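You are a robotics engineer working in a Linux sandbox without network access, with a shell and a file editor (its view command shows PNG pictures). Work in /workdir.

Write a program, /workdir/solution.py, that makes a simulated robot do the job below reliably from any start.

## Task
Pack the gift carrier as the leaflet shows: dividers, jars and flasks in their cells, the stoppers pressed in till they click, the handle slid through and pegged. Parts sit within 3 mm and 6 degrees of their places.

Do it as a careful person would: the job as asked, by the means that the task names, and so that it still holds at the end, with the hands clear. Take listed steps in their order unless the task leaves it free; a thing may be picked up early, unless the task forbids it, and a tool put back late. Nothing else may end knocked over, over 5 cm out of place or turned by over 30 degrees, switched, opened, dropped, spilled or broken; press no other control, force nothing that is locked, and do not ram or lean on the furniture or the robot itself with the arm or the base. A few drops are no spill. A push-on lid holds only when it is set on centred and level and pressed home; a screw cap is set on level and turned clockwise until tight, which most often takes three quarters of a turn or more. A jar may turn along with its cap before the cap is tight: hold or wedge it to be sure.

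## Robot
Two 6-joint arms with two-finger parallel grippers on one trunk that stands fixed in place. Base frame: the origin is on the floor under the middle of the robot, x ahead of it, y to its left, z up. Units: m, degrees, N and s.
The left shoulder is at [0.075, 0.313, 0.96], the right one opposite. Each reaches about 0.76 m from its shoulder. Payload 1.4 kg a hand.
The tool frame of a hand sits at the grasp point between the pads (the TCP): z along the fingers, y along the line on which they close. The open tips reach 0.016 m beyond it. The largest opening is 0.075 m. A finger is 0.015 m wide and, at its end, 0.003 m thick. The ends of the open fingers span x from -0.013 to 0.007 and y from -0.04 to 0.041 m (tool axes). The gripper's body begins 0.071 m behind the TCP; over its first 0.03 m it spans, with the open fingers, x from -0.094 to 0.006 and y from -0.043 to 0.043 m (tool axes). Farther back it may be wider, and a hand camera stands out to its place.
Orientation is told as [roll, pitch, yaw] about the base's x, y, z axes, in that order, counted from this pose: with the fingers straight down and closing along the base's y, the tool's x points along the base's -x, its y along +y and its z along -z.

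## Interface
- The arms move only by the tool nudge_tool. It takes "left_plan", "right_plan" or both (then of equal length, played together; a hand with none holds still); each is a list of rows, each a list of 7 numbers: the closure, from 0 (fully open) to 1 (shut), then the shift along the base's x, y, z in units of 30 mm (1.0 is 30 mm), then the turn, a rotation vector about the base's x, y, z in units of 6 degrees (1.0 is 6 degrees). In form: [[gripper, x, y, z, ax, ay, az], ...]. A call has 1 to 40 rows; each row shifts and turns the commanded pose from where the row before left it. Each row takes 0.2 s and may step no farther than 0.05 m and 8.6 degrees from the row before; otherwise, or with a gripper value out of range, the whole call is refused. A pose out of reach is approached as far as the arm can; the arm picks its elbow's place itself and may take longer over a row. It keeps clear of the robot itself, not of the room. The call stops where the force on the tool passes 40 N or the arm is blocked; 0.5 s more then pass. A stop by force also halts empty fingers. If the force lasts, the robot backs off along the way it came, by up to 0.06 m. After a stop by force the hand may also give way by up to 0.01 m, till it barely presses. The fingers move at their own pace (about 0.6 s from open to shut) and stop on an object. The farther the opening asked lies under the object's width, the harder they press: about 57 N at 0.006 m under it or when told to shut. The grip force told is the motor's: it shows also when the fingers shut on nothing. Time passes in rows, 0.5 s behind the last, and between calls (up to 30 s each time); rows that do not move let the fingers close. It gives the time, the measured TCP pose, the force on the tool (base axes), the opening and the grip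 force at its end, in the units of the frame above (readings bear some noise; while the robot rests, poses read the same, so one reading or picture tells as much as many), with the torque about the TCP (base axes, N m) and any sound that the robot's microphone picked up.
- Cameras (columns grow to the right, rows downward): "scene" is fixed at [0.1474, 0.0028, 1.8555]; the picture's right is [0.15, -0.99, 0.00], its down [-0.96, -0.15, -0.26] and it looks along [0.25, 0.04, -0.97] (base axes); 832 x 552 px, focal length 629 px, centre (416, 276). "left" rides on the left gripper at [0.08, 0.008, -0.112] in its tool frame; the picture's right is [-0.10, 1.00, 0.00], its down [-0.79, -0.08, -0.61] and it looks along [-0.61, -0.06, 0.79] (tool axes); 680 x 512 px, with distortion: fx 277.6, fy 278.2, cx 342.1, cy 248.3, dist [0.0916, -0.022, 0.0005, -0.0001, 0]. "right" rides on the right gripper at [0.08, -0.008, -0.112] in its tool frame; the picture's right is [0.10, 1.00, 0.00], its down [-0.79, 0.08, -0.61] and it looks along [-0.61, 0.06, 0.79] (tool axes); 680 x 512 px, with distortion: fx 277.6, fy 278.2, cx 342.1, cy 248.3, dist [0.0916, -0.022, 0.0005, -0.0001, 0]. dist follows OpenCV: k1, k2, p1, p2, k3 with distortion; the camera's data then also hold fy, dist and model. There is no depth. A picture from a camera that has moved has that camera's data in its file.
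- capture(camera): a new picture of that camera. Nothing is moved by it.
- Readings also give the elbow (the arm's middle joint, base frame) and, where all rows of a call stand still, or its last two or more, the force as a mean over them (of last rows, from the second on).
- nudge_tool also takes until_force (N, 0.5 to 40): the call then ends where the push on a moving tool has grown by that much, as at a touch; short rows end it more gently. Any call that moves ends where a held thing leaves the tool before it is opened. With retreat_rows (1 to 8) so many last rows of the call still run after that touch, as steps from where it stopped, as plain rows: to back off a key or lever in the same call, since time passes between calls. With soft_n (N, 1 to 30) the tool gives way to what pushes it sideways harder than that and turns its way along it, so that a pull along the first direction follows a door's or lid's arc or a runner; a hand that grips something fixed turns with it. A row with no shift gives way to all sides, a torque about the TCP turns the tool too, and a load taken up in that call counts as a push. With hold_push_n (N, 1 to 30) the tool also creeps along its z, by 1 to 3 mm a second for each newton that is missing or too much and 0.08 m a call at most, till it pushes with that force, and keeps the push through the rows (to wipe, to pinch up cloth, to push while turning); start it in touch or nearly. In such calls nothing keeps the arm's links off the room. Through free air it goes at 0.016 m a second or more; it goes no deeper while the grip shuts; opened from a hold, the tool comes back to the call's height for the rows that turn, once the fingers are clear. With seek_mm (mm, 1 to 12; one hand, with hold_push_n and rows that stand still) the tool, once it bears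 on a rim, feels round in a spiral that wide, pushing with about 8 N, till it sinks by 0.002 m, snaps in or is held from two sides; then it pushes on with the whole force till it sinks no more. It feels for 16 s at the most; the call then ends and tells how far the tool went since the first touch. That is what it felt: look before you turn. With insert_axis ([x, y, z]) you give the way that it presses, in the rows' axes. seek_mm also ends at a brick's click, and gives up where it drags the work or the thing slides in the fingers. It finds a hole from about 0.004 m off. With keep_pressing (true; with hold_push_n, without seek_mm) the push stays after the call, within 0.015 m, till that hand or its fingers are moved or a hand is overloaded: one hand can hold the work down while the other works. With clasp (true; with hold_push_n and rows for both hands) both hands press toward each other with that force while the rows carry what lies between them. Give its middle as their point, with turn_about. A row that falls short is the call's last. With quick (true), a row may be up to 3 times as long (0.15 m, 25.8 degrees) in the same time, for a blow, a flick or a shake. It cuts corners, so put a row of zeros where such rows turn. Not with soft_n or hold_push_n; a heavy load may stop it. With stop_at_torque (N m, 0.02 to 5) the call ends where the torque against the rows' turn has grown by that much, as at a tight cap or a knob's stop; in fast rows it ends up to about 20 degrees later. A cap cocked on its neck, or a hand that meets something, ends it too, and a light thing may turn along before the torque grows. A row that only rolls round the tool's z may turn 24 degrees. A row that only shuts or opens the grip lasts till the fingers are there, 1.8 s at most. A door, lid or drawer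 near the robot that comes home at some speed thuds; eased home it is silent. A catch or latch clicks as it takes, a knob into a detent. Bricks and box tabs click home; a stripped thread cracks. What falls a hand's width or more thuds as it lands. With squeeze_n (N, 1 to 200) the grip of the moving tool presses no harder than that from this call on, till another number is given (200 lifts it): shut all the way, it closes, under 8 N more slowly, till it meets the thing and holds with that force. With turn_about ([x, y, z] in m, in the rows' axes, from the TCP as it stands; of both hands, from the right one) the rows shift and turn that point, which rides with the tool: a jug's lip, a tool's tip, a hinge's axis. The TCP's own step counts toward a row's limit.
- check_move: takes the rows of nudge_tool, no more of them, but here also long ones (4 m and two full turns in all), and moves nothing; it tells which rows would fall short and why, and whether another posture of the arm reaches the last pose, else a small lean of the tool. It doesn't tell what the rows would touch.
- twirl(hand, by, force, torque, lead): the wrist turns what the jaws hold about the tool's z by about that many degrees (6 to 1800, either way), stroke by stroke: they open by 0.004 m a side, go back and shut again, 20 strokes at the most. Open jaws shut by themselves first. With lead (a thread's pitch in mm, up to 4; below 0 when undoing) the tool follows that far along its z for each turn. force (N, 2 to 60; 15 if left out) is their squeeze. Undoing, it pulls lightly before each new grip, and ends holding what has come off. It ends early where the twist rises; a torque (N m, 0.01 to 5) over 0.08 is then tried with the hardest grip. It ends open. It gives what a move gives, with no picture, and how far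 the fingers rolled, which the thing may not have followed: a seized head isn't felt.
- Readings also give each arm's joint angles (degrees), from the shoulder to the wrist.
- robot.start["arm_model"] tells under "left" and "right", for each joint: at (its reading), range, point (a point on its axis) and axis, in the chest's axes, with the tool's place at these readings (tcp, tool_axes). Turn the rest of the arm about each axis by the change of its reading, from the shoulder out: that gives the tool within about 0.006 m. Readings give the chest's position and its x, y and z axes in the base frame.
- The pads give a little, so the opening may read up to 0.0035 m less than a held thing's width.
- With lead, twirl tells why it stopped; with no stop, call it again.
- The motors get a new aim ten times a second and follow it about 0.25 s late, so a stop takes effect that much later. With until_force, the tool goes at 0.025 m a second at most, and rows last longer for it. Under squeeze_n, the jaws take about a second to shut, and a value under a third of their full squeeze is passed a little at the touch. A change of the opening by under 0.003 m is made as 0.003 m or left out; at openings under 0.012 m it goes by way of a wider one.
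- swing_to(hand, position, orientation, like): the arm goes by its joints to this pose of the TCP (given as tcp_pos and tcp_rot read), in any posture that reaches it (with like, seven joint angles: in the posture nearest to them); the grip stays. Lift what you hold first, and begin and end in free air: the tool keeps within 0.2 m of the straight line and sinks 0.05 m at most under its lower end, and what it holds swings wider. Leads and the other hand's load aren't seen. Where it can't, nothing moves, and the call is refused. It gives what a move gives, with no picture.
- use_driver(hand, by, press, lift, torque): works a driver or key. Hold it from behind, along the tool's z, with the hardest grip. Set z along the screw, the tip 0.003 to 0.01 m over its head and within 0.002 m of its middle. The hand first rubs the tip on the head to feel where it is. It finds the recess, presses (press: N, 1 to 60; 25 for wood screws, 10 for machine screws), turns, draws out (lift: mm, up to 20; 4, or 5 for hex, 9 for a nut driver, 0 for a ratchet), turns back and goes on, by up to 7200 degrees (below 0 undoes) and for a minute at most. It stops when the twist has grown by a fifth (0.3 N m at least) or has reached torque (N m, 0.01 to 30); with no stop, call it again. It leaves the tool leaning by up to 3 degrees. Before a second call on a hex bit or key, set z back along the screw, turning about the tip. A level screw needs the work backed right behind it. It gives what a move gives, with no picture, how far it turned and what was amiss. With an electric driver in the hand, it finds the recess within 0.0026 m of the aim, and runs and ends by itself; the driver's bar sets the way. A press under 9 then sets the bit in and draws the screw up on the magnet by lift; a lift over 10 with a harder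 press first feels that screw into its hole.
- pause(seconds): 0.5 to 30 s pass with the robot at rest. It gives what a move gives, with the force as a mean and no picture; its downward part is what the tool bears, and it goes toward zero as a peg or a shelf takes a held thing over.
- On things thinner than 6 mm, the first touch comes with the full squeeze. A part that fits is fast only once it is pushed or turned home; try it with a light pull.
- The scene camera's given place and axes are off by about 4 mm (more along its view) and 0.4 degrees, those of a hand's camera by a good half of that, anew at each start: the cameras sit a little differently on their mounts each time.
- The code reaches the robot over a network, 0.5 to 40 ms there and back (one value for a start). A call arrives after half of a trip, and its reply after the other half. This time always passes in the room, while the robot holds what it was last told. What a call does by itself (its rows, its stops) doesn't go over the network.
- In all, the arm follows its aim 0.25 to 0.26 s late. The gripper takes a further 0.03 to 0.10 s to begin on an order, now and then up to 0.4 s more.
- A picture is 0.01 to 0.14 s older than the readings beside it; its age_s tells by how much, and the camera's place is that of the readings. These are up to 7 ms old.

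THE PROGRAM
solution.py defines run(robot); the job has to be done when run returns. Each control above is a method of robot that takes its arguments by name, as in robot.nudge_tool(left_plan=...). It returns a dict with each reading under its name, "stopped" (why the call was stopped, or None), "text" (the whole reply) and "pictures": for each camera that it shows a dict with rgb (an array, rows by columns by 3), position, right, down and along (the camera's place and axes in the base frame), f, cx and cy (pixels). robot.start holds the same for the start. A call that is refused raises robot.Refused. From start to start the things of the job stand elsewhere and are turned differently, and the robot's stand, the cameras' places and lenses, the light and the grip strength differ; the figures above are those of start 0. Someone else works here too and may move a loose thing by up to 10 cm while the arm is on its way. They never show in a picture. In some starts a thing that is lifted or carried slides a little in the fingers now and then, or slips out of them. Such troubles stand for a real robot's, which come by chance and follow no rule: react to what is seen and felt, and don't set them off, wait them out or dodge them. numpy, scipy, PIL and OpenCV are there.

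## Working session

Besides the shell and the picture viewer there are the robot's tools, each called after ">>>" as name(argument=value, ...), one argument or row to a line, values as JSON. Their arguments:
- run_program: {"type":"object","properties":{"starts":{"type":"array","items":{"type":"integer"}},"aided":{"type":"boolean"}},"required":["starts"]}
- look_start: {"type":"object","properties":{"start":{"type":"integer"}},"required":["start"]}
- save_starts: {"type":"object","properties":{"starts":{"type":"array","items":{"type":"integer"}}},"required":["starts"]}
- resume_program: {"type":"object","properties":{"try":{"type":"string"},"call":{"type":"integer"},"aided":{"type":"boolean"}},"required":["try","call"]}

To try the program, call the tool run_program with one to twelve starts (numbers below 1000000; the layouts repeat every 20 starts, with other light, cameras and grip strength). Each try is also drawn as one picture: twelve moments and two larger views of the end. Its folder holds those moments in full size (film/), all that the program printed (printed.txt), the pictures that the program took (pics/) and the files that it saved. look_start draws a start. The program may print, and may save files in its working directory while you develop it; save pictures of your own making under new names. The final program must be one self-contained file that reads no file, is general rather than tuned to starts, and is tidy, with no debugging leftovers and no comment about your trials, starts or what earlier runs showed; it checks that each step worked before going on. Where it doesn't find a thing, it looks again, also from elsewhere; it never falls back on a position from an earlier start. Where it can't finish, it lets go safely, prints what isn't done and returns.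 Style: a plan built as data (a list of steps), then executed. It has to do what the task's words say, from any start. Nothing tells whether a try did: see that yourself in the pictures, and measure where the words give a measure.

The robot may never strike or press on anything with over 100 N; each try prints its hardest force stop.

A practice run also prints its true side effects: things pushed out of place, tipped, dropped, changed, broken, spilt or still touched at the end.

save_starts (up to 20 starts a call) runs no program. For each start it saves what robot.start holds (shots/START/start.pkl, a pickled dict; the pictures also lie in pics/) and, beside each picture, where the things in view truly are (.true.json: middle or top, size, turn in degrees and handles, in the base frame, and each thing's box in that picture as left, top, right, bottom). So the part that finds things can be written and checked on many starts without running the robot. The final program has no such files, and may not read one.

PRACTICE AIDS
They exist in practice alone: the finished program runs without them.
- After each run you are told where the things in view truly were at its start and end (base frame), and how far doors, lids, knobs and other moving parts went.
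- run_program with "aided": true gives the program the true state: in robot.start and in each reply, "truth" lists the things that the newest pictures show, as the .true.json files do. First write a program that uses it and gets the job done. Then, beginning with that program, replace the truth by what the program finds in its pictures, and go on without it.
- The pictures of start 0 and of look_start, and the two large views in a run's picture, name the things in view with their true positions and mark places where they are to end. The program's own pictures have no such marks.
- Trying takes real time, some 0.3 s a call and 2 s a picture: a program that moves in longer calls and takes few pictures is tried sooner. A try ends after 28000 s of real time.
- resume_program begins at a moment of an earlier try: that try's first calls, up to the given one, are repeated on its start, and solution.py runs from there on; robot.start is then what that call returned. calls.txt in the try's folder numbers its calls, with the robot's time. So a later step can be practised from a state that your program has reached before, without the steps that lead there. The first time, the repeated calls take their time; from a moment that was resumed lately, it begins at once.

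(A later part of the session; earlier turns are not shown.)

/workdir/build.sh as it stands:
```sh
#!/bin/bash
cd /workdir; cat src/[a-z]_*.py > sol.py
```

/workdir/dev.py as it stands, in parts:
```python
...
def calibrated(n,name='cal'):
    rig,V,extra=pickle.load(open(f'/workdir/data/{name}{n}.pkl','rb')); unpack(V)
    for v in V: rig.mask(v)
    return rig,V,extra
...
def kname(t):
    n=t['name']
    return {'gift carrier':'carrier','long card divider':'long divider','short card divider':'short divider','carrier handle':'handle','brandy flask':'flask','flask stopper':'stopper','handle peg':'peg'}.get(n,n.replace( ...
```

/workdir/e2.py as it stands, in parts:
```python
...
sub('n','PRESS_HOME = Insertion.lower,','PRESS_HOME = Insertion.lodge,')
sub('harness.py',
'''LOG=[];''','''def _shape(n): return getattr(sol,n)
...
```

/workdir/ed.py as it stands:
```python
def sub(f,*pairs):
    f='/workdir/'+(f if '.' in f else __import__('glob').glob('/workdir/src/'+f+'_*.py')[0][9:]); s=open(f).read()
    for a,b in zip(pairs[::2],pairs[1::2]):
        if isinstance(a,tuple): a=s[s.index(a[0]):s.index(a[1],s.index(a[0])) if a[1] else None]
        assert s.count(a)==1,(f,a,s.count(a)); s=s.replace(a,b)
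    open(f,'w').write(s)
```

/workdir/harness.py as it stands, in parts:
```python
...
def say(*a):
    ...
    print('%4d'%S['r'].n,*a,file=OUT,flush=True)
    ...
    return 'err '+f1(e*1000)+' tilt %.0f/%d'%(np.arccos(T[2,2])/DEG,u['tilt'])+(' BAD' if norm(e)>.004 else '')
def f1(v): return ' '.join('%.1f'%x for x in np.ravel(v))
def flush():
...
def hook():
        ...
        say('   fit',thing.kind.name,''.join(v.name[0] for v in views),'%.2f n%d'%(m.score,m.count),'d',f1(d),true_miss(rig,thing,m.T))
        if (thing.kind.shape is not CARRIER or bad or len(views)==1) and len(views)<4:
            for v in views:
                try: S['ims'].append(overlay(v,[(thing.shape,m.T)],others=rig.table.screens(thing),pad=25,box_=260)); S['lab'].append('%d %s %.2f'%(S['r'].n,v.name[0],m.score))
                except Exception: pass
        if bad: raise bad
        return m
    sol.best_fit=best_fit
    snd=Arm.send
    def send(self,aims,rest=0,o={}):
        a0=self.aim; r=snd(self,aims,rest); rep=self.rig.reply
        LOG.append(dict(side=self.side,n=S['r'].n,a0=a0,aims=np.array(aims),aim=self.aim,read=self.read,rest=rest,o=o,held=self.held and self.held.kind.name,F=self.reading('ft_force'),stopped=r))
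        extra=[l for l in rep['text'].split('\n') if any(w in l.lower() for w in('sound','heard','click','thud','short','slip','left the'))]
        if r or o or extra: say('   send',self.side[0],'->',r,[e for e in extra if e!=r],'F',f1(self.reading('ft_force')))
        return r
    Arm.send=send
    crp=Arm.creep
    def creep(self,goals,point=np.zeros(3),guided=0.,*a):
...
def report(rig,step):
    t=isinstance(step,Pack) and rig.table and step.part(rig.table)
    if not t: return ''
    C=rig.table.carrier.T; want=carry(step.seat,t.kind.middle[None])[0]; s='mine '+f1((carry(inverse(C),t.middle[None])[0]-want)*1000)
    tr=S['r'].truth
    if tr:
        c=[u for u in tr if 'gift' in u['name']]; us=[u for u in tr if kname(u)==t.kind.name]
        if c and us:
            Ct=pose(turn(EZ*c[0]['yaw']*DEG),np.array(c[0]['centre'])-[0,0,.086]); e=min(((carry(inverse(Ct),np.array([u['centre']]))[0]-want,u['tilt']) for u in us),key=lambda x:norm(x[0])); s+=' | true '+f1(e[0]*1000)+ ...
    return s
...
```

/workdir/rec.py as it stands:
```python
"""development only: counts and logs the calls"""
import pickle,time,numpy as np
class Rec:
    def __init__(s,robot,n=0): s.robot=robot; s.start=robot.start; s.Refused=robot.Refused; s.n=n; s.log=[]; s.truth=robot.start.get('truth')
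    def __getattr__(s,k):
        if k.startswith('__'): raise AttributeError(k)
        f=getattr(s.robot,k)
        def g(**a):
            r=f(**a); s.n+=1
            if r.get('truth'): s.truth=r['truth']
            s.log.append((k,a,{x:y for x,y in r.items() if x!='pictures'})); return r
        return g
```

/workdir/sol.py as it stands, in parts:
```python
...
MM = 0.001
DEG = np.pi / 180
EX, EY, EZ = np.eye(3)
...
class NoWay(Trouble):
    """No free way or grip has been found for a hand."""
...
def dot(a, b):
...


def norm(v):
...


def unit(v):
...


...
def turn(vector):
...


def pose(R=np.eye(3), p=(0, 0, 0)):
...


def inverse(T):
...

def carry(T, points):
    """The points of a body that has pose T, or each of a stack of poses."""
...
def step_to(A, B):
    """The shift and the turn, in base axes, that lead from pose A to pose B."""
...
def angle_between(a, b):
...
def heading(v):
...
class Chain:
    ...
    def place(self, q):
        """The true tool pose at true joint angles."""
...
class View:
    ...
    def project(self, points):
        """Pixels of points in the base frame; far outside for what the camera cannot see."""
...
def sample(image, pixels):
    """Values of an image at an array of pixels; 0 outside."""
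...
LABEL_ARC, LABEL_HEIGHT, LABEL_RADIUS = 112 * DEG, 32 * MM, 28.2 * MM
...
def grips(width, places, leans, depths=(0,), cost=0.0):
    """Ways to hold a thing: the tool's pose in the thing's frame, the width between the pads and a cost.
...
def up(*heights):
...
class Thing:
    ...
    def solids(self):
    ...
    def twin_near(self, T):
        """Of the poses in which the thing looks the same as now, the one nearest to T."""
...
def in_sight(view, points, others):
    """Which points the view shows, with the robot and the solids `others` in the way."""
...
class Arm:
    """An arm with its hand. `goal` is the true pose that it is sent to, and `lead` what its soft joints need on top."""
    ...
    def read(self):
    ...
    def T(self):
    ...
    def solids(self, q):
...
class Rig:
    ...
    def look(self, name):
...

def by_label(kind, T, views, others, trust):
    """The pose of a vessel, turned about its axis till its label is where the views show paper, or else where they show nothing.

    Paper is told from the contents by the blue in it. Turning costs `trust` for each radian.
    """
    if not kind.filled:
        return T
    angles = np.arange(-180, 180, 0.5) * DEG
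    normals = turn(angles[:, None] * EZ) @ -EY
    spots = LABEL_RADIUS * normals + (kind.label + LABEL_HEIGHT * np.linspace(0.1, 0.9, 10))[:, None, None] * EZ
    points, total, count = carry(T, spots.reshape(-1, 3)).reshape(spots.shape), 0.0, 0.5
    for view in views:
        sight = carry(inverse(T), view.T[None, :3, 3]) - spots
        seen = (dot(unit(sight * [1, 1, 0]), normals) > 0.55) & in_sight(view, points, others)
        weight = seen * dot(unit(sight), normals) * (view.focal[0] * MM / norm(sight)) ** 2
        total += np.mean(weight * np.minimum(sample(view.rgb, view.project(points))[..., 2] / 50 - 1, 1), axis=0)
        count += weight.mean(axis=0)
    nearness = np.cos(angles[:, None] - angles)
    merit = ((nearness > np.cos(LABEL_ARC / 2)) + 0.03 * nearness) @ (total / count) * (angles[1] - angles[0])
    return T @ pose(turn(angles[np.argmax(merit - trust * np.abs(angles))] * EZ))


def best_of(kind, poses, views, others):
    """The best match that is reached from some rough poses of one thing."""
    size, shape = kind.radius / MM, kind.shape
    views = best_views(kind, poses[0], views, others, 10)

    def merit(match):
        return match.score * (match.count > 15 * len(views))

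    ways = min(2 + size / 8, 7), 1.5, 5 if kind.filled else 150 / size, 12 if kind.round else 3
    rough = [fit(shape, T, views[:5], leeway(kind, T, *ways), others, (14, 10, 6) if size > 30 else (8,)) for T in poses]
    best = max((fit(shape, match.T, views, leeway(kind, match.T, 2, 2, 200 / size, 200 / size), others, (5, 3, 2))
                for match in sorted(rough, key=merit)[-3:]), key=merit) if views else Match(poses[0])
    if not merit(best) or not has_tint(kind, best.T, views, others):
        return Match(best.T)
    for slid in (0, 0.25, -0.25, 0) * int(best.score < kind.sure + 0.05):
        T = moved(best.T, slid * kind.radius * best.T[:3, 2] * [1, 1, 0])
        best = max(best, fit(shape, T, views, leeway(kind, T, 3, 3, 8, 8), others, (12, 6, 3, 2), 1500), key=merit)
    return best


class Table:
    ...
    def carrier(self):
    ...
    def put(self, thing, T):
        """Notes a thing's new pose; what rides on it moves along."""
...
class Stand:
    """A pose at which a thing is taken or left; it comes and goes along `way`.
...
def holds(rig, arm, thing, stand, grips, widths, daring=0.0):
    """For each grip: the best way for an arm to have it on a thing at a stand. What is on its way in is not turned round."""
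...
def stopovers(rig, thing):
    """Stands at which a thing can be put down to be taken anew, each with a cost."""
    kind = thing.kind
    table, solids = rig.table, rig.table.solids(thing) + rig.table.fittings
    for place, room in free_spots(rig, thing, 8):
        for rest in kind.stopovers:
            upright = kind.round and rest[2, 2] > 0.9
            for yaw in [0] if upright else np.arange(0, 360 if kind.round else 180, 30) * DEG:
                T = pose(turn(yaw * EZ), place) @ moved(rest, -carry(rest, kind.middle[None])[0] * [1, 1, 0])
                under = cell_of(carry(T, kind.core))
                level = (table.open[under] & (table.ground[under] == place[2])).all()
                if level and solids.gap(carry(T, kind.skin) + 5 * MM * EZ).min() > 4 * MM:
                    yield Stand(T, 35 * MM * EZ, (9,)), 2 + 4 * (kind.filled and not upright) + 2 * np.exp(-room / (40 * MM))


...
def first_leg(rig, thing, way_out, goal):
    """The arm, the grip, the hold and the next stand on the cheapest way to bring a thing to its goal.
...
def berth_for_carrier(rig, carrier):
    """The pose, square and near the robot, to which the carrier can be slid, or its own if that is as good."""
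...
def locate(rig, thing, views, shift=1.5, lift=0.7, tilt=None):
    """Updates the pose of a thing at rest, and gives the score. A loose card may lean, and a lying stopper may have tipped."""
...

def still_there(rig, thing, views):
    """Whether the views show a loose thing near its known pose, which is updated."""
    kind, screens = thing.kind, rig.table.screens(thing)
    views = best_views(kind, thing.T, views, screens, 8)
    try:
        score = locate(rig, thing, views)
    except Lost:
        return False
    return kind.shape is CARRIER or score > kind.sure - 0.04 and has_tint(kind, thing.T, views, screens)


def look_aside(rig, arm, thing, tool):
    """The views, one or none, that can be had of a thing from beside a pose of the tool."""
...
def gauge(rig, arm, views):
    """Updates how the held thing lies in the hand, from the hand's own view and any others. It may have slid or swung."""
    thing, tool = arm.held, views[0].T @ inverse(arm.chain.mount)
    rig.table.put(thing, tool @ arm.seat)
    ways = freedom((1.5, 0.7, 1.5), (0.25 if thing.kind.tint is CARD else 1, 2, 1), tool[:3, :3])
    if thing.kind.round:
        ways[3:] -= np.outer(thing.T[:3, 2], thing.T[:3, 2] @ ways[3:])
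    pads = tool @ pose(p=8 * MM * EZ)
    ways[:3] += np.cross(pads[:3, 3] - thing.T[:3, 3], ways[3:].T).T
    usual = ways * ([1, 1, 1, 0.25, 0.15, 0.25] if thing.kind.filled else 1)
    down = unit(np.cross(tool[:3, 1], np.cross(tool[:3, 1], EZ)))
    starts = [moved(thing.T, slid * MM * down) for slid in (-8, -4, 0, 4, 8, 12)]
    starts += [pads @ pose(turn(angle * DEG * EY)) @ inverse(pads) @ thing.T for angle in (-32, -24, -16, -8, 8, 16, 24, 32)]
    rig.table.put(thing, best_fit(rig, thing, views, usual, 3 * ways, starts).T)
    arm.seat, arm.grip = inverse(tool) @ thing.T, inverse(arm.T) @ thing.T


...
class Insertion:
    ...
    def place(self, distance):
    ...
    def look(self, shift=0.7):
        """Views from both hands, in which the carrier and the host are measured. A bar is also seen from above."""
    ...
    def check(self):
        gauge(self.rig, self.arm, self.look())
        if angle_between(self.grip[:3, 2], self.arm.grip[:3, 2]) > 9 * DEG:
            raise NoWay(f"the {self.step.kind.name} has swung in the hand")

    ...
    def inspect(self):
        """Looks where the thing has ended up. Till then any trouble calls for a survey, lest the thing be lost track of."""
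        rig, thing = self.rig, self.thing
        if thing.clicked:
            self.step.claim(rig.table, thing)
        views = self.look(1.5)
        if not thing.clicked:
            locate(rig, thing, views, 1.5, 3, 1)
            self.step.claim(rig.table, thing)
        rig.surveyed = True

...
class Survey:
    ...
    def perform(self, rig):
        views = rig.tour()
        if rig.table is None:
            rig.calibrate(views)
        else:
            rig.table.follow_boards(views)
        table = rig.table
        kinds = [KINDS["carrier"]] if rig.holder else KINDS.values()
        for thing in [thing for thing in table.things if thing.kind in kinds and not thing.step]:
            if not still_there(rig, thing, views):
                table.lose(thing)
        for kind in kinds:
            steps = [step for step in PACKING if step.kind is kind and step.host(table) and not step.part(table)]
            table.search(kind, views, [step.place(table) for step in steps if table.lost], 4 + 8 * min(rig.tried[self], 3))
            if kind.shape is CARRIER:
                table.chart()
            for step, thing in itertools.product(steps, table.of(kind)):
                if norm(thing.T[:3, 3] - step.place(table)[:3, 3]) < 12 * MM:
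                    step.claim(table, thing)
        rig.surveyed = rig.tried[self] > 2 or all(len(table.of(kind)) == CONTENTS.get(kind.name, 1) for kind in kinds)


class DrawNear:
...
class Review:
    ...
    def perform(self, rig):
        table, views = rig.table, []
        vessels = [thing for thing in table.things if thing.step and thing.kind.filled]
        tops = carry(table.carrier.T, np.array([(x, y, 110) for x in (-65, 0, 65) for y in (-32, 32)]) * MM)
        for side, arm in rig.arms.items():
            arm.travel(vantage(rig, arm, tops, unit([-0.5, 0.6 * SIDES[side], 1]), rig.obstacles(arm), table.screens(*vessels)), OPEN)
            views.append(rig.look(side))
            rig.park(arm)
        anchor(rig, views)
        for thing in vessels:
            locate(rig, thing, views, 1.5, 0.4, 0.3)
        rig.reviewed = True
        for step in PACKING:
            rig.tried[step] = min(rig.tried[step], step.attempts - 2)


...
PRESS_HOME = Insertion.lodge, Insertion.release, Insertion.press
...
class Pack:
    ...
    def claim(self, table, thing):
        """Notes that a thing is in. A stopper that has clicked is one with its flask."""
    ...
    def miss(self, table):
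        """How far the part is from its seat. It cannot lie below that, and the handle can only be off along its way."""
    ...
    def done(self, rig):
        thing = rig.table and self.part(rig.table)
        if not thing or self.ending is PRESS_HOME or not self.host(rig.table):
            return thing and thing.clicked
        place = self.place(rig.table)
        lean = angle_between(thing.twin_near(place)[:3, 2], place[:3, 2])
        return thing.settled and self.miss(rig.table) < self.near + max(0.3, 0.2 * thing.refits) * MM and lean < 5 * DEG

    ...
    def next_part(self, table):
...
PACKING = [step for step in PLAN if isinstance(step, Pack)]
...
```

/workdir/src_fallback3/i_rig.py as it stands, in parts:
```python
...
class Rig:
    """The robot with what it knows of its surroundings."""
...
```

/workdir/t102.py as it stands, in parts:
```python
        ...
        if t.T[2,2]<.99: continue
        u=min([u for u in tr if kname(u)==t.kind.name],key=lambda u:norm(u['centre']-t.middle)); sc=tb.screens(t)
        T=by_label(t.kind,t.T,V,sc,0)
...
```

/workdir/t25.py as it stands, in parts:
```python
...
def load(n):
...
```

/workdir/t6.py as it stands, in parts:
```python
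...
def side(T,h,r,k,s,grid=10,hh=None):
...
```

```bash
cd /workdir && sed -i 's/sc=tb.screens(t)/sc=tb.solids(t)+tb.fittings/' t102.py && OMP_NUM_THREADS=1 python t102.py 0.1; cat src/h_arm.py | sed -n 1,200p
```

```text
 0 plu  119:   2.8 single   0.0..  0.0 | fla  -90:  -2.2 single -47.0.. -0.0
 1 
 2 fla  144:   4.0 single   0.0..  1.5
 3 fla  -16:   5.6 single   0.0..  8.0
 4 fla  -89:  -1.1 single  -6.0..  0.0
 5 
 6 fla  -90:  -6.5 single -27.5.. -0.0 | apr  -90:  -0.5 single  -4.0..  0.5
 7 
 8 fla  -90:  -1.8 single  -5.0.. -0.0
 9 
10 
11 fla   52:   6.4 single   0.0..  0.0
12 fla  147:  11.6 single   0.0..  0.0
13 
14 
15 apr  -90:  -0.4 single -22.0..  0.5
16 
17 fla   90:  31.8 single  -0.0.. -0.0 | fla  123:  -5.2 single  -0.0.. -0.0
18 fla  -93:  -5.2 single  -5.0.. -0.0
19 
[0.58 1.41 1.87] [0.   0.5  1.5  1.5  4.68]
# ---------------------------------------------------------------- moving an arm

ROOM, SAG = 20 * MM, 8 * MM
FIRM, HARDEST = 16, 34
LIGHT_SQUEEZE, FULL_SQUEEZE = 6, 200
STRETCHED = 28 * DEG
OUT_OF_REACH = "out of reach"
JOINT_COST = np.array([0.45, 0.4, 0.3, 0.2, 0.17, 0.12])


def expect(stopped, what):
    if stopped:
        raise (NoWay if stopped == OUT_OF_REACH else Trouble)(f"{what}: {stopped}")


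class Route:
    """The search for a free way to some joint angles. Near its ends it may be as tight as they are."""

    def __init__(self, arm, goal, opening):
        self.arm, self.solids, self.care = arm, arm.rig.obstacles(arm), 1
        self.openings = np.linspace(arm.opening, opening, round(abs(opening - arm.opening) / (35 * MM) + 1.4))
        self.load = carry(arm.grip, arm.held.kind.skin) if arm.held else ()
        self.ends = np.array([arm.q, goal])
        self.places, self.spare = arm.chain.place(self.ends), self.clearance(self.ends) - 1 * MM

    def clearance(self, q):
        return np.min([self.arm.clearance(q, self.solids, opening, self.load) for opening in self.openings], axis=0)

    def lean(self, q):
        """How far a vessel in the hand is from upright."""
        arm = self.arm
        return angle_between((arm.chain.place(q) @ arm.grip)[:, :3, 2], EZ) if arm.held and arm.held.kind.filled else 0 * q[:, 0]

    def free(self, q):
        apart = step_to(self.places[:, None], self.arm.chain.place(q))
        need = np.min(self.spare[:, None] + self.care * (0.2 * norm(apart[..., :3]) + 0.015 * norm(apart[..., 3:])), axis=0)
        clear = self.clearance(q) > np.minimum(need, self.care * ROOM)
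        return clear & (self.lean(q) < self.lean(self.ends).max() + 18 * DEG / max(self.care, 0.45))

    def passable(self, starts, ends):
        """For pairs of joint angles: whether the straight way from one to the other is free."""
        starts, steps = np.broadcast_arrays(starts, ends - starts)
        lengths, clear, parts = norm(steps * JOINT_COST), np.ones(len(steps), bool), 1
        while (clear & (lengths > 0.008 * parts)).any():
            todo = clear & (lengths > 0.008 * parts)
            q = starts[todo] + steps[todo] * (np.arange(parts)[:, None, None] + 0.5) / parts
            clear[todo] = self.free(q.reshape(-1, 6)).reshape(parts, -1).all(axis=0)
            parts *= 2
        return clear

    def waypoints(self, count, spread):
        """Free joint angles, drawn from round about both ends and the way between them."""
        chain, draw, (start, goal) = self.arm.chain, self.arm.rig.draw, self.ends
        blend, size = np.clip(draw.uniform(-0.7, 1.7, (1000, 1)), 0, 1), draw.uniform(size=(1000, 1))
        detours = size * draw.normal([-0.02, 0, 0.09, 0, 0, 0], [0.06, 0.06, 0.07, 0.1, 0.1, 0.3], (1000, 6))
        q = chain.solve(stepped(chain.place(start + blend * (goal - start)), detours))
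        q = q + spread * size * draw.normal(size=q.shape) * (draw.uniform(size=size.shape) < 0.7)
        q = q[chain.slack(q) > 3 * DEG]
        return q[self.free(q)][:count]

    def find(self):
        start, goal = self.ends
        if self.arm.chain.slack(goal) < 0 or self.spare[1] < -8 * MM:
            raise NoWay(f"the {self.arm.side} arm cannot get there")
        if self.passable(start, goal[None])[0]:
            return self.ends
        for count, spread, self.care in ((50, 0, 1), (120, 0.2, 1), (150, 0.45, 0.7), (150, 0.8, 0.5), (200, 0.1, 0.3), (200, 0.5, 0.1)):
            q = self.waypoints(count, spread)
            first, last = (np.r_[end[None], q[self.passable(end, q)]] for end in self.ends)
            paths = np.stack(np.broadcast_arrays(start, first[:, None], last, goal), -2).reshape(-1, 4, 6)
            lengths = norm(np.diff(paths, axis=1) * JOINT_COST)
            order = np.argsort(np.sum(lengths + 0.03 * (lengths > 0), axis=1))
            order = np.r_[order[:60], order[60::len(order) // 500 + 1]]
            for batch in np.array_split(order, len(order) // 30 + 1):
                for k in batch[self.passable(paths[batch, 1], paths[batch, 2])]:
                    return paths[k, np.r_[True, lengths[k] > 0]]
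        raise NoWay(f"no free way for the {self.arm.side} arm")


class Arm:
    """An arm with its hand. `goal` is the true pose that it is sent to, and `lead` what its soft joints need on top."""

    def __init__(self, rig, side):
        self.rig, self.side = rig, side
        self.chain = Chain(rig.reply, side)
        self.body, self.hand = hand_solids(side), hand_balls(side)
        self.aim, self.lead = self.read, np.zeros(6)
        self.closure, self.squeeze, self.last_squeeze = 0.0, FULL_SQUEEZE, FULL_SQUEEZE
        self.held = self.grip = self.seat = None
        self.offsets = []
        self.refuge, self.failures = None, 0

    def reading(self, name):
        return self.rig.reply[f"{self.side}_{name}"]

    @property
    def read(self):
        return pose(Rotation.from_euler("xyz", self.reading("tcp_rot"), degrees=True).as_matrix() @ DOWN, self.reading("tcp_pos"))

    @property
    def q(self):
        return self.chain.true_angles(self.read)

    @property
    def T(self):
        return self.chain.place(self.q)

    @property
    def goal(self):
        return self.chain.place(self.chain.true_angles(stepped(self.aim, -self.lead)))

    @property
    def opening(self):
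        return self.reading("opening")

    def grasps(self, width):
        return self.opening > 1 * MM and abs(self.opening - width) < min(4 * MM, 0.6 * width)

    def links(self, q):
        """Both ends and the radius of the upper arm, the forearm and the two parts of the wrist."""
        _, points, axes = self.chain.frames(q)
        shoulder, elbow, bend, wrist = np.moveaxis(points[..., 1:5, :], -2, 0)
        across = axes[..., 4, :]
        ends = [(shoulder, elbow), (elbow, bend), (bend, wrist + 0.05 * across), (wrist, wrist + 0.07 * across)]
        return [(*np.moveaxis(carry(self.chain.stand, np.stack(pair, -2)), -2, 0), radius)
                for pair, radius in zip(ends, (0.05, 0.048, 0.042, 0.038))]

    def solids(self, q):
        rods = [rod(a + radius * unit(a - b), b + radius * unit(b - a), radius + SAG / 2) for a, b, radius in self.links(q)]
        return sum(rods, (self.body + finger_solids(self.opening)).at(self.chain.place(q)))

    def pieces(self, T, opening):
        """The hand, its camera and the arm as convex sets of points, for what they cover in a picture."""
        hand = [carry(T, piece) for piece in finger_pieces(opening) + self.body.skins(0.02)]
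        return hand + [rod(*link).skins(0.04)[0] for link in self.links(self.chain.solve(T))]

    def balls(self, q, opening, load=()):
        """Middles and radii of balls that fill the arm at a stack of joint angles; `load` are points that ride with the tool."""
        middles, radii, spread = self.hand
        T, load = self.chain.place(q), np.reshape(load, (-1, 3))
        points, radii = [carry(T, middles + np.multiply.outer(opening, spread)), carry(T, load)], [radii, np.zeros(len(load))]
        for (a, b, radius), count in zip(self.links(q)[1:], (7, 3, 3)):
            points.append(np.linspace(a, b, count, axis=-2))
            radii.append(np.full(count, radius + SAG))
        return np.concatenate(points, -2), np.concatenate(radii)

    def clearance(self, q, solids, opening, load=()):
        return solids.gap(*self.balls(q, opening, load)).min(axis=-1)

    def send(self, aims, rest=0):
        """Commands a run of poses, as they are read, and tells why the call was stopped, if it was."""
        aims = np.array([self.aim, *aims] + [[self.aim, *aims][-1]] * rest)
        rows = np.c_[np.full(len(aims) - 1, self.closure), step_to(aims[:-1], aims[1:]) / np.repeat([30 * MM, 6 * DEG], 3)]
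        for first in range(0, len(rows), 40):
            options = {} if self.squeeze == self.last_squeeze else {"squeeze_n": self.squeeze}
            self.rig.reply = self.rig.robot.nudge_tool(**{f"{self.side}_plan": rows[first:first + 40].tolist()}, **options)
            self.aim, self.last_squeeze = aims[first:first + 41][-1], self.squeeze
            self.rig.snapped |= "snap" in self.rig.reply["text"]
            stopped = self.rig.reply["stopped"] or (OUT_OF_REACH if OUT_OF_REACH in self.rig.reply["text"] else None)
            if self.held:
                self.rig.table.put(self.held, self.T @ self.grip)
            if stopped:
                self.aim, self.lead = self.read, np.zeros(6)
                return stopped
        return None

    def paced(self, poses, pace):
        """Poses along a finely sampled path, one for each row, that start and end gently."""
        steps, bends = step_to(poses[:-1], poses[1:]), np.abs(np.diff(np.nan_to_num(self.chain.angles(poses)[:, 2])))
        along = np.r_[0, np.cumsum(np.max([norm(steps[:, :3]), 0.3 * norm(steps[:, 3:]), 0.25 * bends], axis=0) + 1e-9)]
        count = int(along[-1] / pace + 1.9)
        speeds = np.minimum(1, 0.4 * np.minimum(np.arange(count) + 1, count - np.arange(count)))
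        while along[-1] / speeds.sum() * speeds.max() > pace:
            speeds = np.insert(speeds, len(speeds) // 2, min(1, speeds.max() + 0.2))
        at = np.interp(np.cumsum(speeds) / speeds.sum() * along[-1], along, np.arange(len(along)))
        whole = np.minimum(at.astype(int), len(steps) - 1)
        return list(stepped(poses[whole], steps[whole] * (at - whole)[:, None]))

    def line(self, *targets, pace=12 * MM, rest=1):
        """Moves the tool in straight lines through true poses."""
        aims = []
        for a, b in zip((self.goal, *targets), targets):
            q = self.chain.solve(stepped(a, step_to(a, b) * np.linspace(0, 1, 12)[:, None]))
            if self.chain.slack(q).min() <= np.clip(self.chain.slack(q[0]) - 1 * DEG, -9 * DEG, -2 * DEG):
                raise NoWay("the way leads out of reach")
            aims += self.paced(stepped(self.chain.as_read(q), self.lead), pace)
        return self.send(aims, rest)

    def steer(self, goal, point, way, gains, give):
        """Changes the lead by shares of what a point of the tool misses its goal by: along the way, aside and in turn."""
        T = self.T
        miss, spin = (carry(goal, point[None]) - carry(T, point[None]))[0], gains[2] * step_to(T, goal)[3:]
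        aside = miss - way * (miss @ way)
        change = gains[0] * way * (miss @ way) + gains[1] * unit(aside) * max(norm(aside) - give, 0)
        self.lead = self.lead + np.r_[change - np.cross(spin, T[:3, :3] @ point), spin]
        return miss @ way

    def creep(self, goals, point=np.zeros(3), give=0.0, turning=0.3):
        """Takes a point that rides with the tool along a row of poses, a call for each, making up for the joints' friction.
```

```bash
cd /workdir && python - <<'E'
from ed import sub
sub('j',('def by_label','def best_of'),'')
sub('l','''def still_there(''','''def read_label(rig, thing, views, trust=0.1):
    """Updates a vessel's turn about its axis: the label is where the views show paper, or else where they show nothing.

    Paper is told from the contents by the blue in it. A change costs `trust` for each radian.
    """
    if not thing.kind.filled:
        return
    angles, others = np.arange(-180, 180, 0.5) * DEG, rig.table.solids(thing) + rig.table.fittings
    normals = turn(angles[:, None] * EZ) @ -EY
    spots = LABEL_RADIUS * normals + (thing.kind.label + LABEL_HEIGHT * np.linspace(0.1, 0.9, 10))[:, None, None] * EZ
    points, total, count = carry(thing.T, spots.reshape(-1, 3)).reshape(spots.shape), np.zeros(len(angles)), 0.5
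    for view in views:
        sight = carry(inverse(thing.T), view.T[None, :3, 3]) - spots
        seen = (dot(unit(sight * [1, 1, 0]), normals) > 0.55) & in_sight(view, points, others)
        weight = seen * dot(unit(sight), normals) * (view.focal[0] * MM / norm(sight)) ** 2
        total += np.mean(weight * np.minimum(sample(view.rgb, view.project(points))[..., 2] / 50 - 1, 1), axis=0)
        count += weight.mean(axis=0)
    nearness = np.cos(angles[:, None] - angles)
    merit = ((nearness > np.cos(LABEL_ARC / 2)) + 0.03 * nearness) @ (total / count) * (angles[1] - angles[0])
    rig.table.put(thing, thing.T @ pose(turn(angles[np.argmax(merit - trust * np.abs(angles))] * EZ)))


def still_there(''',
'''3 * ways, starts).T)
    arm.seat''','''3 * ways, starts).T)
    read_label(rig, thing, views)
    arm.seat''')
sub('k','''            for yaw in [0] if upright else np.arange''','''            for yaw in [0] if upright and not kind.filled else np.arange''',
'''2 + 4 * (kind.filled and not upright) + 2''','''2 + 2''')
sub('m','''        if angle_between(self.grip[:3, 2], self.arm.grip[:3, 2]) > 9 * DEG:
            raise NoWay(f"the {self.step.kind.name} has swung in the hand")''','''        if norm(step_to(self.grip, self.arm.grip)[3:]) > 9 * DEG:
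            raise NoWay(f"the {self.step.kind.name} lies otherwise in the hand than planned")''',
'''            locate(rig, thing, views, 1.5, 3, 1)
''','''            locate(rig, thing, views, 1.5, 3, 1)
            read_label(rig, thing, views)
''')
sub('n','''                    step.claim(table, thing)
''','''                    step.claim(table, thing)
        for thing in [thing for thing in table.things if thing.kind in kinds and not thing.step]:
            read_label(rig, thing, views, trust=0)
''','''            locate(rig, thing, views, 1.5, 0.4, 0.3)
''','''            locate(rig, thing, views, 1.5, 0.4, 0.3)
            read_label(rig, thing, views)
''','''        lean = angle_between(thing.twin_near(place)[:3, 2], place[:3, 2])
        return thing.settled and self.miss(rig.table) < self.near + max(0.3, 0.2 * thing.refits) * MM and lean < 5 * DEG''',
'''        askew = norm(step_to(thing.twin_near(place), place)[3:])
        return thing.settled and self.miss(rig.table) < self.near + max(0.3, 0.2 * thing.refits) * MM and askew < 5 * DEG''')
E
./build.sh; cat > t105.py <<'E'
import sys,importlib
mod=sys.argv[1]; sys.modules['sol']=importlib.import_module(mod)
from dev import *
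import harness,sol
for n in map(int,sys.argv[2:]):
    rig,V,X=calibrated(n,'cal'); tb=rig.table=pickle.load(open('data/tb%d.pkl'%n,'rb')); out=[]; t0=time.time()
    for a in rig.arms.values(): a.held=None
    for t in tb.things: t.handicap=np.zeros((2,len(t.kind.grips)))
    if hasattr(sol,'read_label'): [read_label(rig,t,V,0) for t in tb.things]
    c=tb.carrier; c.T=c.twin_near(pose(turn(-90*DEG*EZ))); b=berth_for_carrier(rig,c)
    if b is not None: c.T=b
    for k,s in enumerate(PACKING[:12]):
        t=s.next_part(tb)
        if s.kind.filled:
            goal=Stand(s.place(tb),c.T[:3,:3]@s.way); txt='%s%4.0f'%(s.kind.name[:2],heading(c.T[:3,:3].T@t.T[:3,0])/DEG) if t.T[2,2]>.9 else s.kind.name[:2]+' lie'
            for leg in range(6):
                try: arm,grip,hold,stand=first_leg(rig,t,40*MM*EZ,goal)
                except NoWay:
                    txt+=' NOWAY'; t=s.next_part(tb); continue
                h2=holds(rig,arm,t,stand,t.kind.grips[grip][None],t.kind.widths[grip][None],.003)[0]
                txt+=' %s%s%.1f+%.1f'%(arm.side[0],'b' if t.kind.widths[grip]>.05 else '',hold.cost,h2.cost); t.T=h2.T
                if stand is goal: break
                if t.T[2,2]<.9: txt+='L'
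            out.append(txt)
        t.T=s.place(tb); t.clicked=s.ending is PRESS_HOME; s.claim(tb,t)
    print('%2d'%n,' | '.join(out),'%.0fs'%(time.time()-t0),flush=True)
E
(OMP_NUM_THREADS=1 python t105.py sol `seq 0 19` > o1.txt 2>&1 &  OMP_NUM_THREADS=1 python t105.py fallback3 `seq 0 19` > o2.txt 2>&1 ; wait); sleep 1; cat o1.txt; echo; cat o2.txt
```

```text
Traceback (most recent call last):
  File "/workdir/t105.py", line 17, in <module>
    try: arm,grip,hold,stand=first_leg(rig,t,40*MM*EZ,goal)
                             ~~~~~~~~~^^^^^^^^^^^^^^^^^^^^^
  File "/workdir/sol.py", line 1731, in first_leg
    found += [[holds(rig, arm, thing, stand, kind.grips, kind.widths, daring) for arm in arms] for stand in stands[len(found):]]
               ~~~~~^^^^^^^^^^^^^^^^^^^^^^^^^^^^^^^^^^^^^^^^^^^^^^^^^^^^^^^^^
  File "/workdir/sol.py", line 1669, in holds
    costs[worth_it] = price + comfort(arm, tools[worth_it], widths[np.nonzero(worth_it)[0]], play,
                              ~~~~~~~^^^^^^^^^^^^^^^^^^^^^^^^^^^^^^^^^^^^^^^^^^^^^^^^^^^^^^^^^^^^^
  File "/workdir/sol.py", line 1651, in comfort
    balls = arm.balls(q[live], np.minimum(widths[live] + 2 * spare, OPEN))
  File "/workdir/sol.py", line 1108, in balls
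    middles, radii, spread = self.hand
                             ^^^^^^^^^
AttributeError: 'Arm' object has no attribute 'hand'

Traceback (most recent call last):
  File "/workdir/t105.py", line 17, in <module>
    try: arm,grip,hold,stand=first_leg(rig,t,40*MM*EZ,goal)
                             ~~~~~~~~~^^^^^^^^^^^^^^^^^^^^^
  File "/workdir/fallback3.py", line 1723, in first_leg
    found += [[holds(rig, arm, thing, stand, kind.grips, kind.widths, daring) for arm in arms] for stand in stands[len(found):]]
               ~~~~~^^^^^^^^^^^^^^^^^^^^^^^^^^^^^^^^^^^^^^^^^^^^^^^^^^^^^^^^^
  File "/workdir/fallback3.py", line 1661, in holds
    costs[worth_it] = price + comfort(arm, tools[worth_it], widths[np.nonzero(worth_it)[0]], play,
                              ~~~~~~~^^^^^^^^^^^^^^^^^^^^^^^^^^^^^^^^^^^^^^^^^^^^^^^^^^^^^^^^^^^^^
  File "/workdir/fallback3.py", line 1643, in comfort
    balls = arm.balls(q[live], np.minimum(widths[live] + 2 * spare, OPEN))
  File "/workdir/fallback3.py", line 1100, in balls
    middles, radii, spread = self.hand
                             ^^^^^^^^^
AttributeError: 'Arm' object has no attribute 'hand'
```

```bash
cd /workdir && sed -n 11,30p src/i_rig.py; python - <<'E'
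s=open('t105.py').read()
s=s.replace("rig,V,X=calibrated(n,'cal'); tb=rig.table","_,V,X=calibrated(n,'cal'); rig=Rig(type('R',(),dict(start=pickle.load(open('shots/%d/start.pkl'%n,'rb'))))); tb=rig.table")
open('t105.py','w').write(s)
E
(OMP_NUM_THREADS=1 python t105.py sol `seq 0 19` > o1.txt 2>&1 &  OMP_NUM_THREADS=1 python t105.py fallback3 `seq 0 19` > o2.txt 2>&1 ; wait); sleep 1; cat o1.txt; echo; cat o2.txt
```

```text
class Rig:
    """The robot with what it knows of its surroundings."""

    def __init__(self, robot):
        self.robot, self.reply = robot, robot.start
        self.draw = np.random.default_rng(0)
        self.arms = {side: Arm(self, side) for side in SIDES}
        self.table = self.overhead = self.last_trouble = None
        self.surveyed = self.reviewed = self.snapped = False
        self.tried = collections.Counter()

    @property
    def holder(self):
        return next((arm for arm in self.arms.values() if arm.held), None)

    def other(self, arm):
        return next(each for each in self.arms.values() if each is not arm)

    def surroundings(self, *but):
        return TRUNK + (self.table.room + self.table.fittings + self.table.solids(*but) if self.table else UNSEEN_ROOM)
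Still running in the background as job /tmp/bash_jobs.1000/cea57d9fa270 (pid 17288).
```

```bash
cd /workdir && cat o1.txt; echo; cat o2.txt
```

```text
 0 fl  -2 l1.5+1.3 | fl  -2 l0.2+0.2 | fl  -1 l1.1+2.1 | aj  -0 l1.0+0.4 | pl-148 l0.6+0.5 | ap -53 l1.0+2.1 2s
 1 fl  -6 l1.3+0.8 | fl  -7 l0.3+0.2 | fl  -5 l1.2+0.6 | aj  -5 l0.6+0.5 | pl -42 l0.9+0.3 | ap  -5 l0.8+0.4 2s
 2 fl-170 l1.0+0.9 | fl-123 l1.1+0.9 | fl lie NOWAY NOWAY NOWAY NOWAY NOWAY NOWAY | aj  94 l0.4+0.3 | pl  -1 l0.6+0.3 | ap  89 l0.7+0.4 121s
 3 fl  79 l0.6+0.7 | fl  -2 l0.2+0.2 | fl-176 l0.4+0.4 l0.2+0.2 | aj -89 l0.4+1.1 | pl  -2 l0.6+0.3 | ap  -1 l0.8+0.4 10s
 4 fl   1 l1.3+0.8 | fl   0 l0.2+0.2 | fl   0 l0.5+0.2 | aj 102 l0.3+0.4 | pl  31 l0.5+0.3 | ap   1 l0.8+0.4 3s
 5 fl 133 l0.6+0.8 | fl  -1 l0.3+0.2 | fl  -0 l1.7+0.7 | aj  -0 l0.7+0.5 | pl  -0 l0.5+0.3 | ap   0 l0.7+0.4 2s
 6 fl  -7 l0.6+1.4 | fl  -1 l0.2+0.2 | fl lie NOWAY NOWAY NOWAY NOWAY NOWAY NOWAY | aj 105 l0.4+0.3 | pl lie NOWAY NOWAY NOWAY NOWAY NOWAY NOWAY | ap  -0 l0.9+0.4 317s

 0 fl  90 l0.5+0.8 | fl  90 l0.2+0.2 | fl  90 l0.7+0.6 | aj  90 l0.4+0.4 | pl  90 l0.5+0.2 | ap  90 l0.6+0.4 1s
 1 fl  85 l0.5+0.7 | fl  85 l0.2+0.2 | fl  85 l0.5+0.6 | aj  85 l0.4+0.4 | pl  85 l0.5+0.3 | ap  85 l0.6+0.4 1s
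 2 fl  90 l0.4+0.8 | fl  90 l0.2+0.2 | fl lie lb0.9+0.1L l1.1+0.9 | aj  90 l0.4+0.3 | pl  90 l0.5+0.3 | ap  90 l0.6+0.4 4s
 3 fl  90 l0.4+0.8 | fl  90 l0.2+0.2 | fl  89 l1.2+0.9 | aj  90 l0.3+0.3 | pl  90 l0.5+0.3 | ap  90 l0.6+0.4 2s
 4 fl  90 l0.4+0.8 | fl 135 l0.2+0.1 | fl  90 l0.4+0.2 | aj  90 l0.3+0.4 | pl  90 l0.5+0.3 | ap  90 l0.6+0.4 1s
 5 fl  90 l0.5+0.8 | fl  90 l0.3+0.2 | fl  90 l0.5+0.7 | aj  90 l0.4+0.5 | pl  90 l0.5+0.3 | ap  90 l0.6+0.4 2s
 6 fl  90 l0.4+0.8 | fl  90 l0.2+0.1 | fl lie lb0.4+0.3L l0.7+2.1 | aj  90 l0.4+0.3 | pl lie lb0.2+0.5L l0.9+0.7 | ap  90 l0.6+0.4 8s
 7 fl  90 l0.5+0.9 | fl  90 l0.2+0.2 | fl  90 l0.9+0.9 | aj  90 l0.4+0.5 | pl lie lb0.5+0.1L l1.2+0.7 | ap  90 l0.6+0.4 5s
 8 fl  90 l0.5+0.7 | fl  90 l0.2+0.2 | fl  90 l0.5+0.6 | aj  90 l0.4+0.4 | pl  90 l0.5+0.3 | ap  90 l0.6+0.4 2s
 9 fl  90 l0.4+0.7 | fl  90 l0.2+0.1 | fl  90 l0.6+0.2 | aj  90 l0.3+0.4 | pl lie lb0.2+0.7L l0.9+0.7 | ap  90 l0.6+0.4 6s
10 fl  90 l0.4+0.7 | fl  90 l0.2+0.1 | fl  90 l0.2+0.2 | aj  90 l0.3+0.3 | pl  90 l0.3+0.4 | ap  90 l0.6+0.4 2s
11 fl  90 l0.5+0.6 | fl  90 l0.2+0.2 | fl  90 l0.2+0.6 | aj  90 l0.3+0.4 | pl  90 l0.5+0.3 | ap  90 l0.6+0.4 2s
12 fl  90 l0.5+0.7 | fl  90 l0.2+0.2 | fl  90 l0.3+0.3 | aj  90 l0.3+0.4 | pl  90 l0.5+0.3 | ap  90 l0.6+0.4 2s
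13 fl  90 l0.4+0.8 | fl  90 l0.2+0.1 | fl  90 l0.2+0.6 | aj  90 l0.3+0.3 | pl  90 l0.5+0.2 | ap  90 l0.6+0.4 2s
14 fl  90 l0.5+0.7 | fl  90 l0.2+0.2 | fl  90 l1.0+1.0 | aj  90 l0.4+0.4 | pl  90 l0.5+0.3 | ap  90 l0.6+0.4 2s
15 fl  90 l0.4+0.7 | fl  90 l0.2+0.1 | fl lie lb0.4+0.8L l1.1+1.4 | aj  90 l0.4+0.3 | pl lie lb0.2+0.6L l0.9+0.7 | ap  90 l0.6+0.4 8s
16 fl  90 l0.4+0.7 | fl  90 l0.2+0.1 | fl  90 l0.2+0.6 | aj  90 l0.4+0.3 | pl  90 l0.5+0.3 | ap  90 l0.6+0.4 2s
17 fl  90 l0.5+0.8 | fl  90 l0.2+0.2 | fl  90 l0.6+1.8 | aj  90 l0.4+0.5 | pl lie l0.5+2.0 l0.5+0.3 | ap  90 l0.6+0.4 5s
18 fl  90 l0.4+0.8 | fl  90 l0.2+0.1 | fl  90 l0.3+0.6 | aj  90 l0.4+0.3 | pl  90 l0.5+0.3 | ap  90 l0.6+0.4 2s
19 fl  90 l0.5+0.7 | fl  90 l0.2+0.2 | fl  90 l0.3+0.6 | aj  90 l0.4+0.4 | pl  90 l0.5+0.3 | ap  90 l0.6+0.4 2s
```

```bash
cd /workdir && kill -- -$(cat /tmp/bash_jobs.1000/cea57d9fa270/pid); python - <<'E'
from ed import sub
sub('e','self.stopovers = rests[:1] +','self.stopovers = rests[:2 if self.filled else 1] +')
sub('k','''    """Stands at which a thing can be put down to be taken anew, each with a cost."""
    kind = thing.kind
    table, solids = rig.table, rig.table.solids(thing) + rig.table.fittings
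''','''    """Stands at which a thing can be put down to be taken anew, each with a cost. A lying vessel keeps the same side up."""
    kind, table, solids = thing.kind, rig.table, rig.table.solids(thing) + rig.table.fittings
    roll = pose(turn(EZ * kind.filled * heading(thing.T[2, :3] * [-1, 1, 1])))
''','''* [1, 1, 0])
                under''','''* [1, 1, 0]) @ roll
                under''','2 + 2 * np.exp(-room','2 + 4 * (kind.filled and not upright) + 2 * np.exp(-room')
sub('m','''    locate(rig, thing, [rig.look(arm.side), *look_aside(rig, arm, thing, arm.T)])
''','''    views = [rig.look(arm.side), *look_aside(rig, arm, thing, arm.T)]
    locate(rig, thing, views)
    read_label(rig, thing, views)
''')
E
./build.sh; sed -i 's/range(6)/range(4)/' t105.py; (OMP_NUM_THREADS=1 timeout 280 python t105.py sol 2 7 8 9 10 11 12 13 14 16 18 19 > o1.txt 2>&1 &  OMP_NUM_THREADS=1 timeout 280 python t105.py sol 6 15 17 > o2.txt 2>&1 ; wait); sleep 1; cat o1.txt; echo; cat o2.txt
```

```text
 2 fl-170 l1.0+0.9 | fl-123 l1.1+0.9 | fl lie lb1.0+0.1L l1.7+0.8 | aj  94 l0.4+0.3 | pl  -1 l0.6+0.3 | ap  89 l0.7+0.4 13s
 7 fl  -1 l1.2+0.8 | fl   2 l0.3+0.2 | fl -74 l1.4+2.4 | aj   0 l0.8+0.5 | pl lie lb0.5+0.1L l1.4+1.2 | ap  11 l0.7+0.4 15s
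 8 fl-109 l0.2+0.2 l0.6+0.9 | fl   1 l0.2+0.2 | fl  -2 l1.2+1.0 | aj-108 l0.7+0.7 | pl   0 l0.6+0.3 | ap   0 l0.8+0.4 10s
 9 fl 153 l0.4+0.7 | fl  -1 l0.2+0.2 | fl  -2 l0.7+0.2 | aj  10 l0.5+0.3 | pl lie lb0.2+0.6L l1.6+1.1 | ap  -0 l0.8+0.4 15s
10 fl  -3 l0.6+1.7 | fl  -0 l0.2+0.2 | fl 177 l0.7+0.3 | aj   1 l0.3+0.9 | pl-157 l0.4+0.4 | ap 155 l1.2+0.6 2s
11 fl 148 l0.9+0.6 | fl 153 l0.4+0.5 | fl  -2 l0.5+0.6 | aj  -2 l0.7+0.4 | pl  62 l0.5+0.3 | ap  -3 l0.7+0.4 3s
12 fl  30 l0.8+0.7 | fl-111 l1.2+1.4 | fl   3 l0.4+0.3 | aj   2 l0.6+0.4 | pl -18 l0.7+0.3 | ap   3 l0.8+0.4 2s
13 fl -52 l0.3+0.3 l0.7+0.6 | fl  -0 l0.2+0.1 | fl  -0 l0.8+0.4 | aj-172 l0.4+0.3 | pl   0 l0.6+0.2 | ap  -0 l0.9+0.4 12s
14 fl  31 l0.9+0.7 | fl -85 l0.6+0.7 | fl  -1 l1.3+2.1 | aj  -1 l0.7+0.4 | pl -22 l0.6+0.3 | ap  -1 l0.8+0.4 2s
16 fl  -0 l1.3+0.8 | fl  -2 l0.2+0.2 | fl  -1 l0.9+1.0 | aj   0 l0.6+0.4 | pl  34 l0.5+0.3 | ap -87 l0.4+2.6 2s
18 fl  -3 l0.5+1.3 | fl  -9 l0.2+0.2 | fl  -6 l1.1+0.6 | aj  17 l0.5+0.3 | pl-109 l0.5+0.4 | ap  -3 l0.9+0.4 2s
19 fl  35 l0.7+0.7 | fl   9 l0.2+0.2 | fl   3 l0.7+0.6 | aj   3 l0.7+0.4 | pl 110 l0.6+0.3 | ap   0 l0.8+0.4 2s

 6 fl  -7 l0.6+1.4 | fl  -1 l0.2+0.2 | fl lie lb1.7+0.1L l1.2+1.1 | aj 105 l0.4+0.3 | pl lie lb0.2+0.5L l0.9+2.2 | ap  -0 l0.9+0.4 26s
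15 fl   0 l0.9+1.6 | fl  -0 l0.2+0.2 | fl lie lb0.2+0.2L l0.6+2.3 | aj  -0 l0.6+0.3 | pl lie lb0.2+0.2L l0.5+1.1 l0.5+0.3 | ap  -0 l0.8+0.4 37s
17 fl-148 l2.4+1.1 | fl 104 l0.2+0.4 | fl-152 l0.6+0.4 l1.2+0.5 | aj  -0 l0.6+0.7 | pl lie l0.5+2.1 l0.7+0.3 | ap  -0 l0.9+0.4 23s
```

```bash
cd /workdir && python - <<'E'
from ed import sub
sub('harness.py','''    snd=Arm.send
''','''    rl=sol.read_label
    def read_label(rig,thing,views,*a,**k):
        if not thing.kind.filled: return
        T0=thing.T; rl(rig,thing,views,*a,**k); d=heading(T0[:3,:3].T@thing.T[:3,0])/DEG
        say('   label',thing.kind.name,''.join(v.name[0] for v in views)[:4],'z %.0f d %.1f'%(thing.T[2,3]*1000,d),yaw_miss(rig,thing))
        if abs(d)>4 and len(views)<4: pickle.dump((thing.kind,T0,rig.table.solids(thing)+rig.table.fittings,[(v.name,v.rgb,v.T,v.free) for v in views]),open('lab%d.pkl'%S['r'].n,'wb'))
    sol.read_label=read_label
    snd=Arm.send
''','''def f1(v):''','''def yaw_miss(rig,thing):
    tr=S['r'].truth or []; c=[u for u in tr if 'gift' in u['name']]; us=[u for u in tr if kname(u)==thing.kind.name]
    if not us or not c or not rig.table.carrier: return ''
    u=min(us,key=lambda u:norm(np.array(u['centre'])-thing.middle)); off=(heading(rig.table.carrier.T[:3,0])/DEG-c[0]['yaw']+90)%180-90
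    return 'yawerr %.1f'%((heading(thing.T[:3,0])/DEG-off-u['yaw']+180)%360-180)+(' far' if norm(np.array(u['centre'])-thing.middle)>.02 else '')+(' lying' if u['tilt']>30 else '')
def f1(v):''',
'''want,u['tilt']) for u in us),key=lambda x:norm(x[0])); s+=' | true '+f1(e[0]*1000)+' tilt %d'%e[1]''',
'''want,u['tilt'],u['yaw']) for u in us),key=lambda x:norm(x[0])); s+=' | true '+f1(e[0]*1000)+' tilt %d'%e[1]+(' yaw %.0f mine %.0f'%((e[2]-c[0]['yaw']+180)%360-180,heading(C[:3,:3].T@t.T[:3,0])/DEG) if t.kind.filled else '')''')
E
echo '{"troubles":8,"until":12}' > cfg.json
```

```text
(no output)
```

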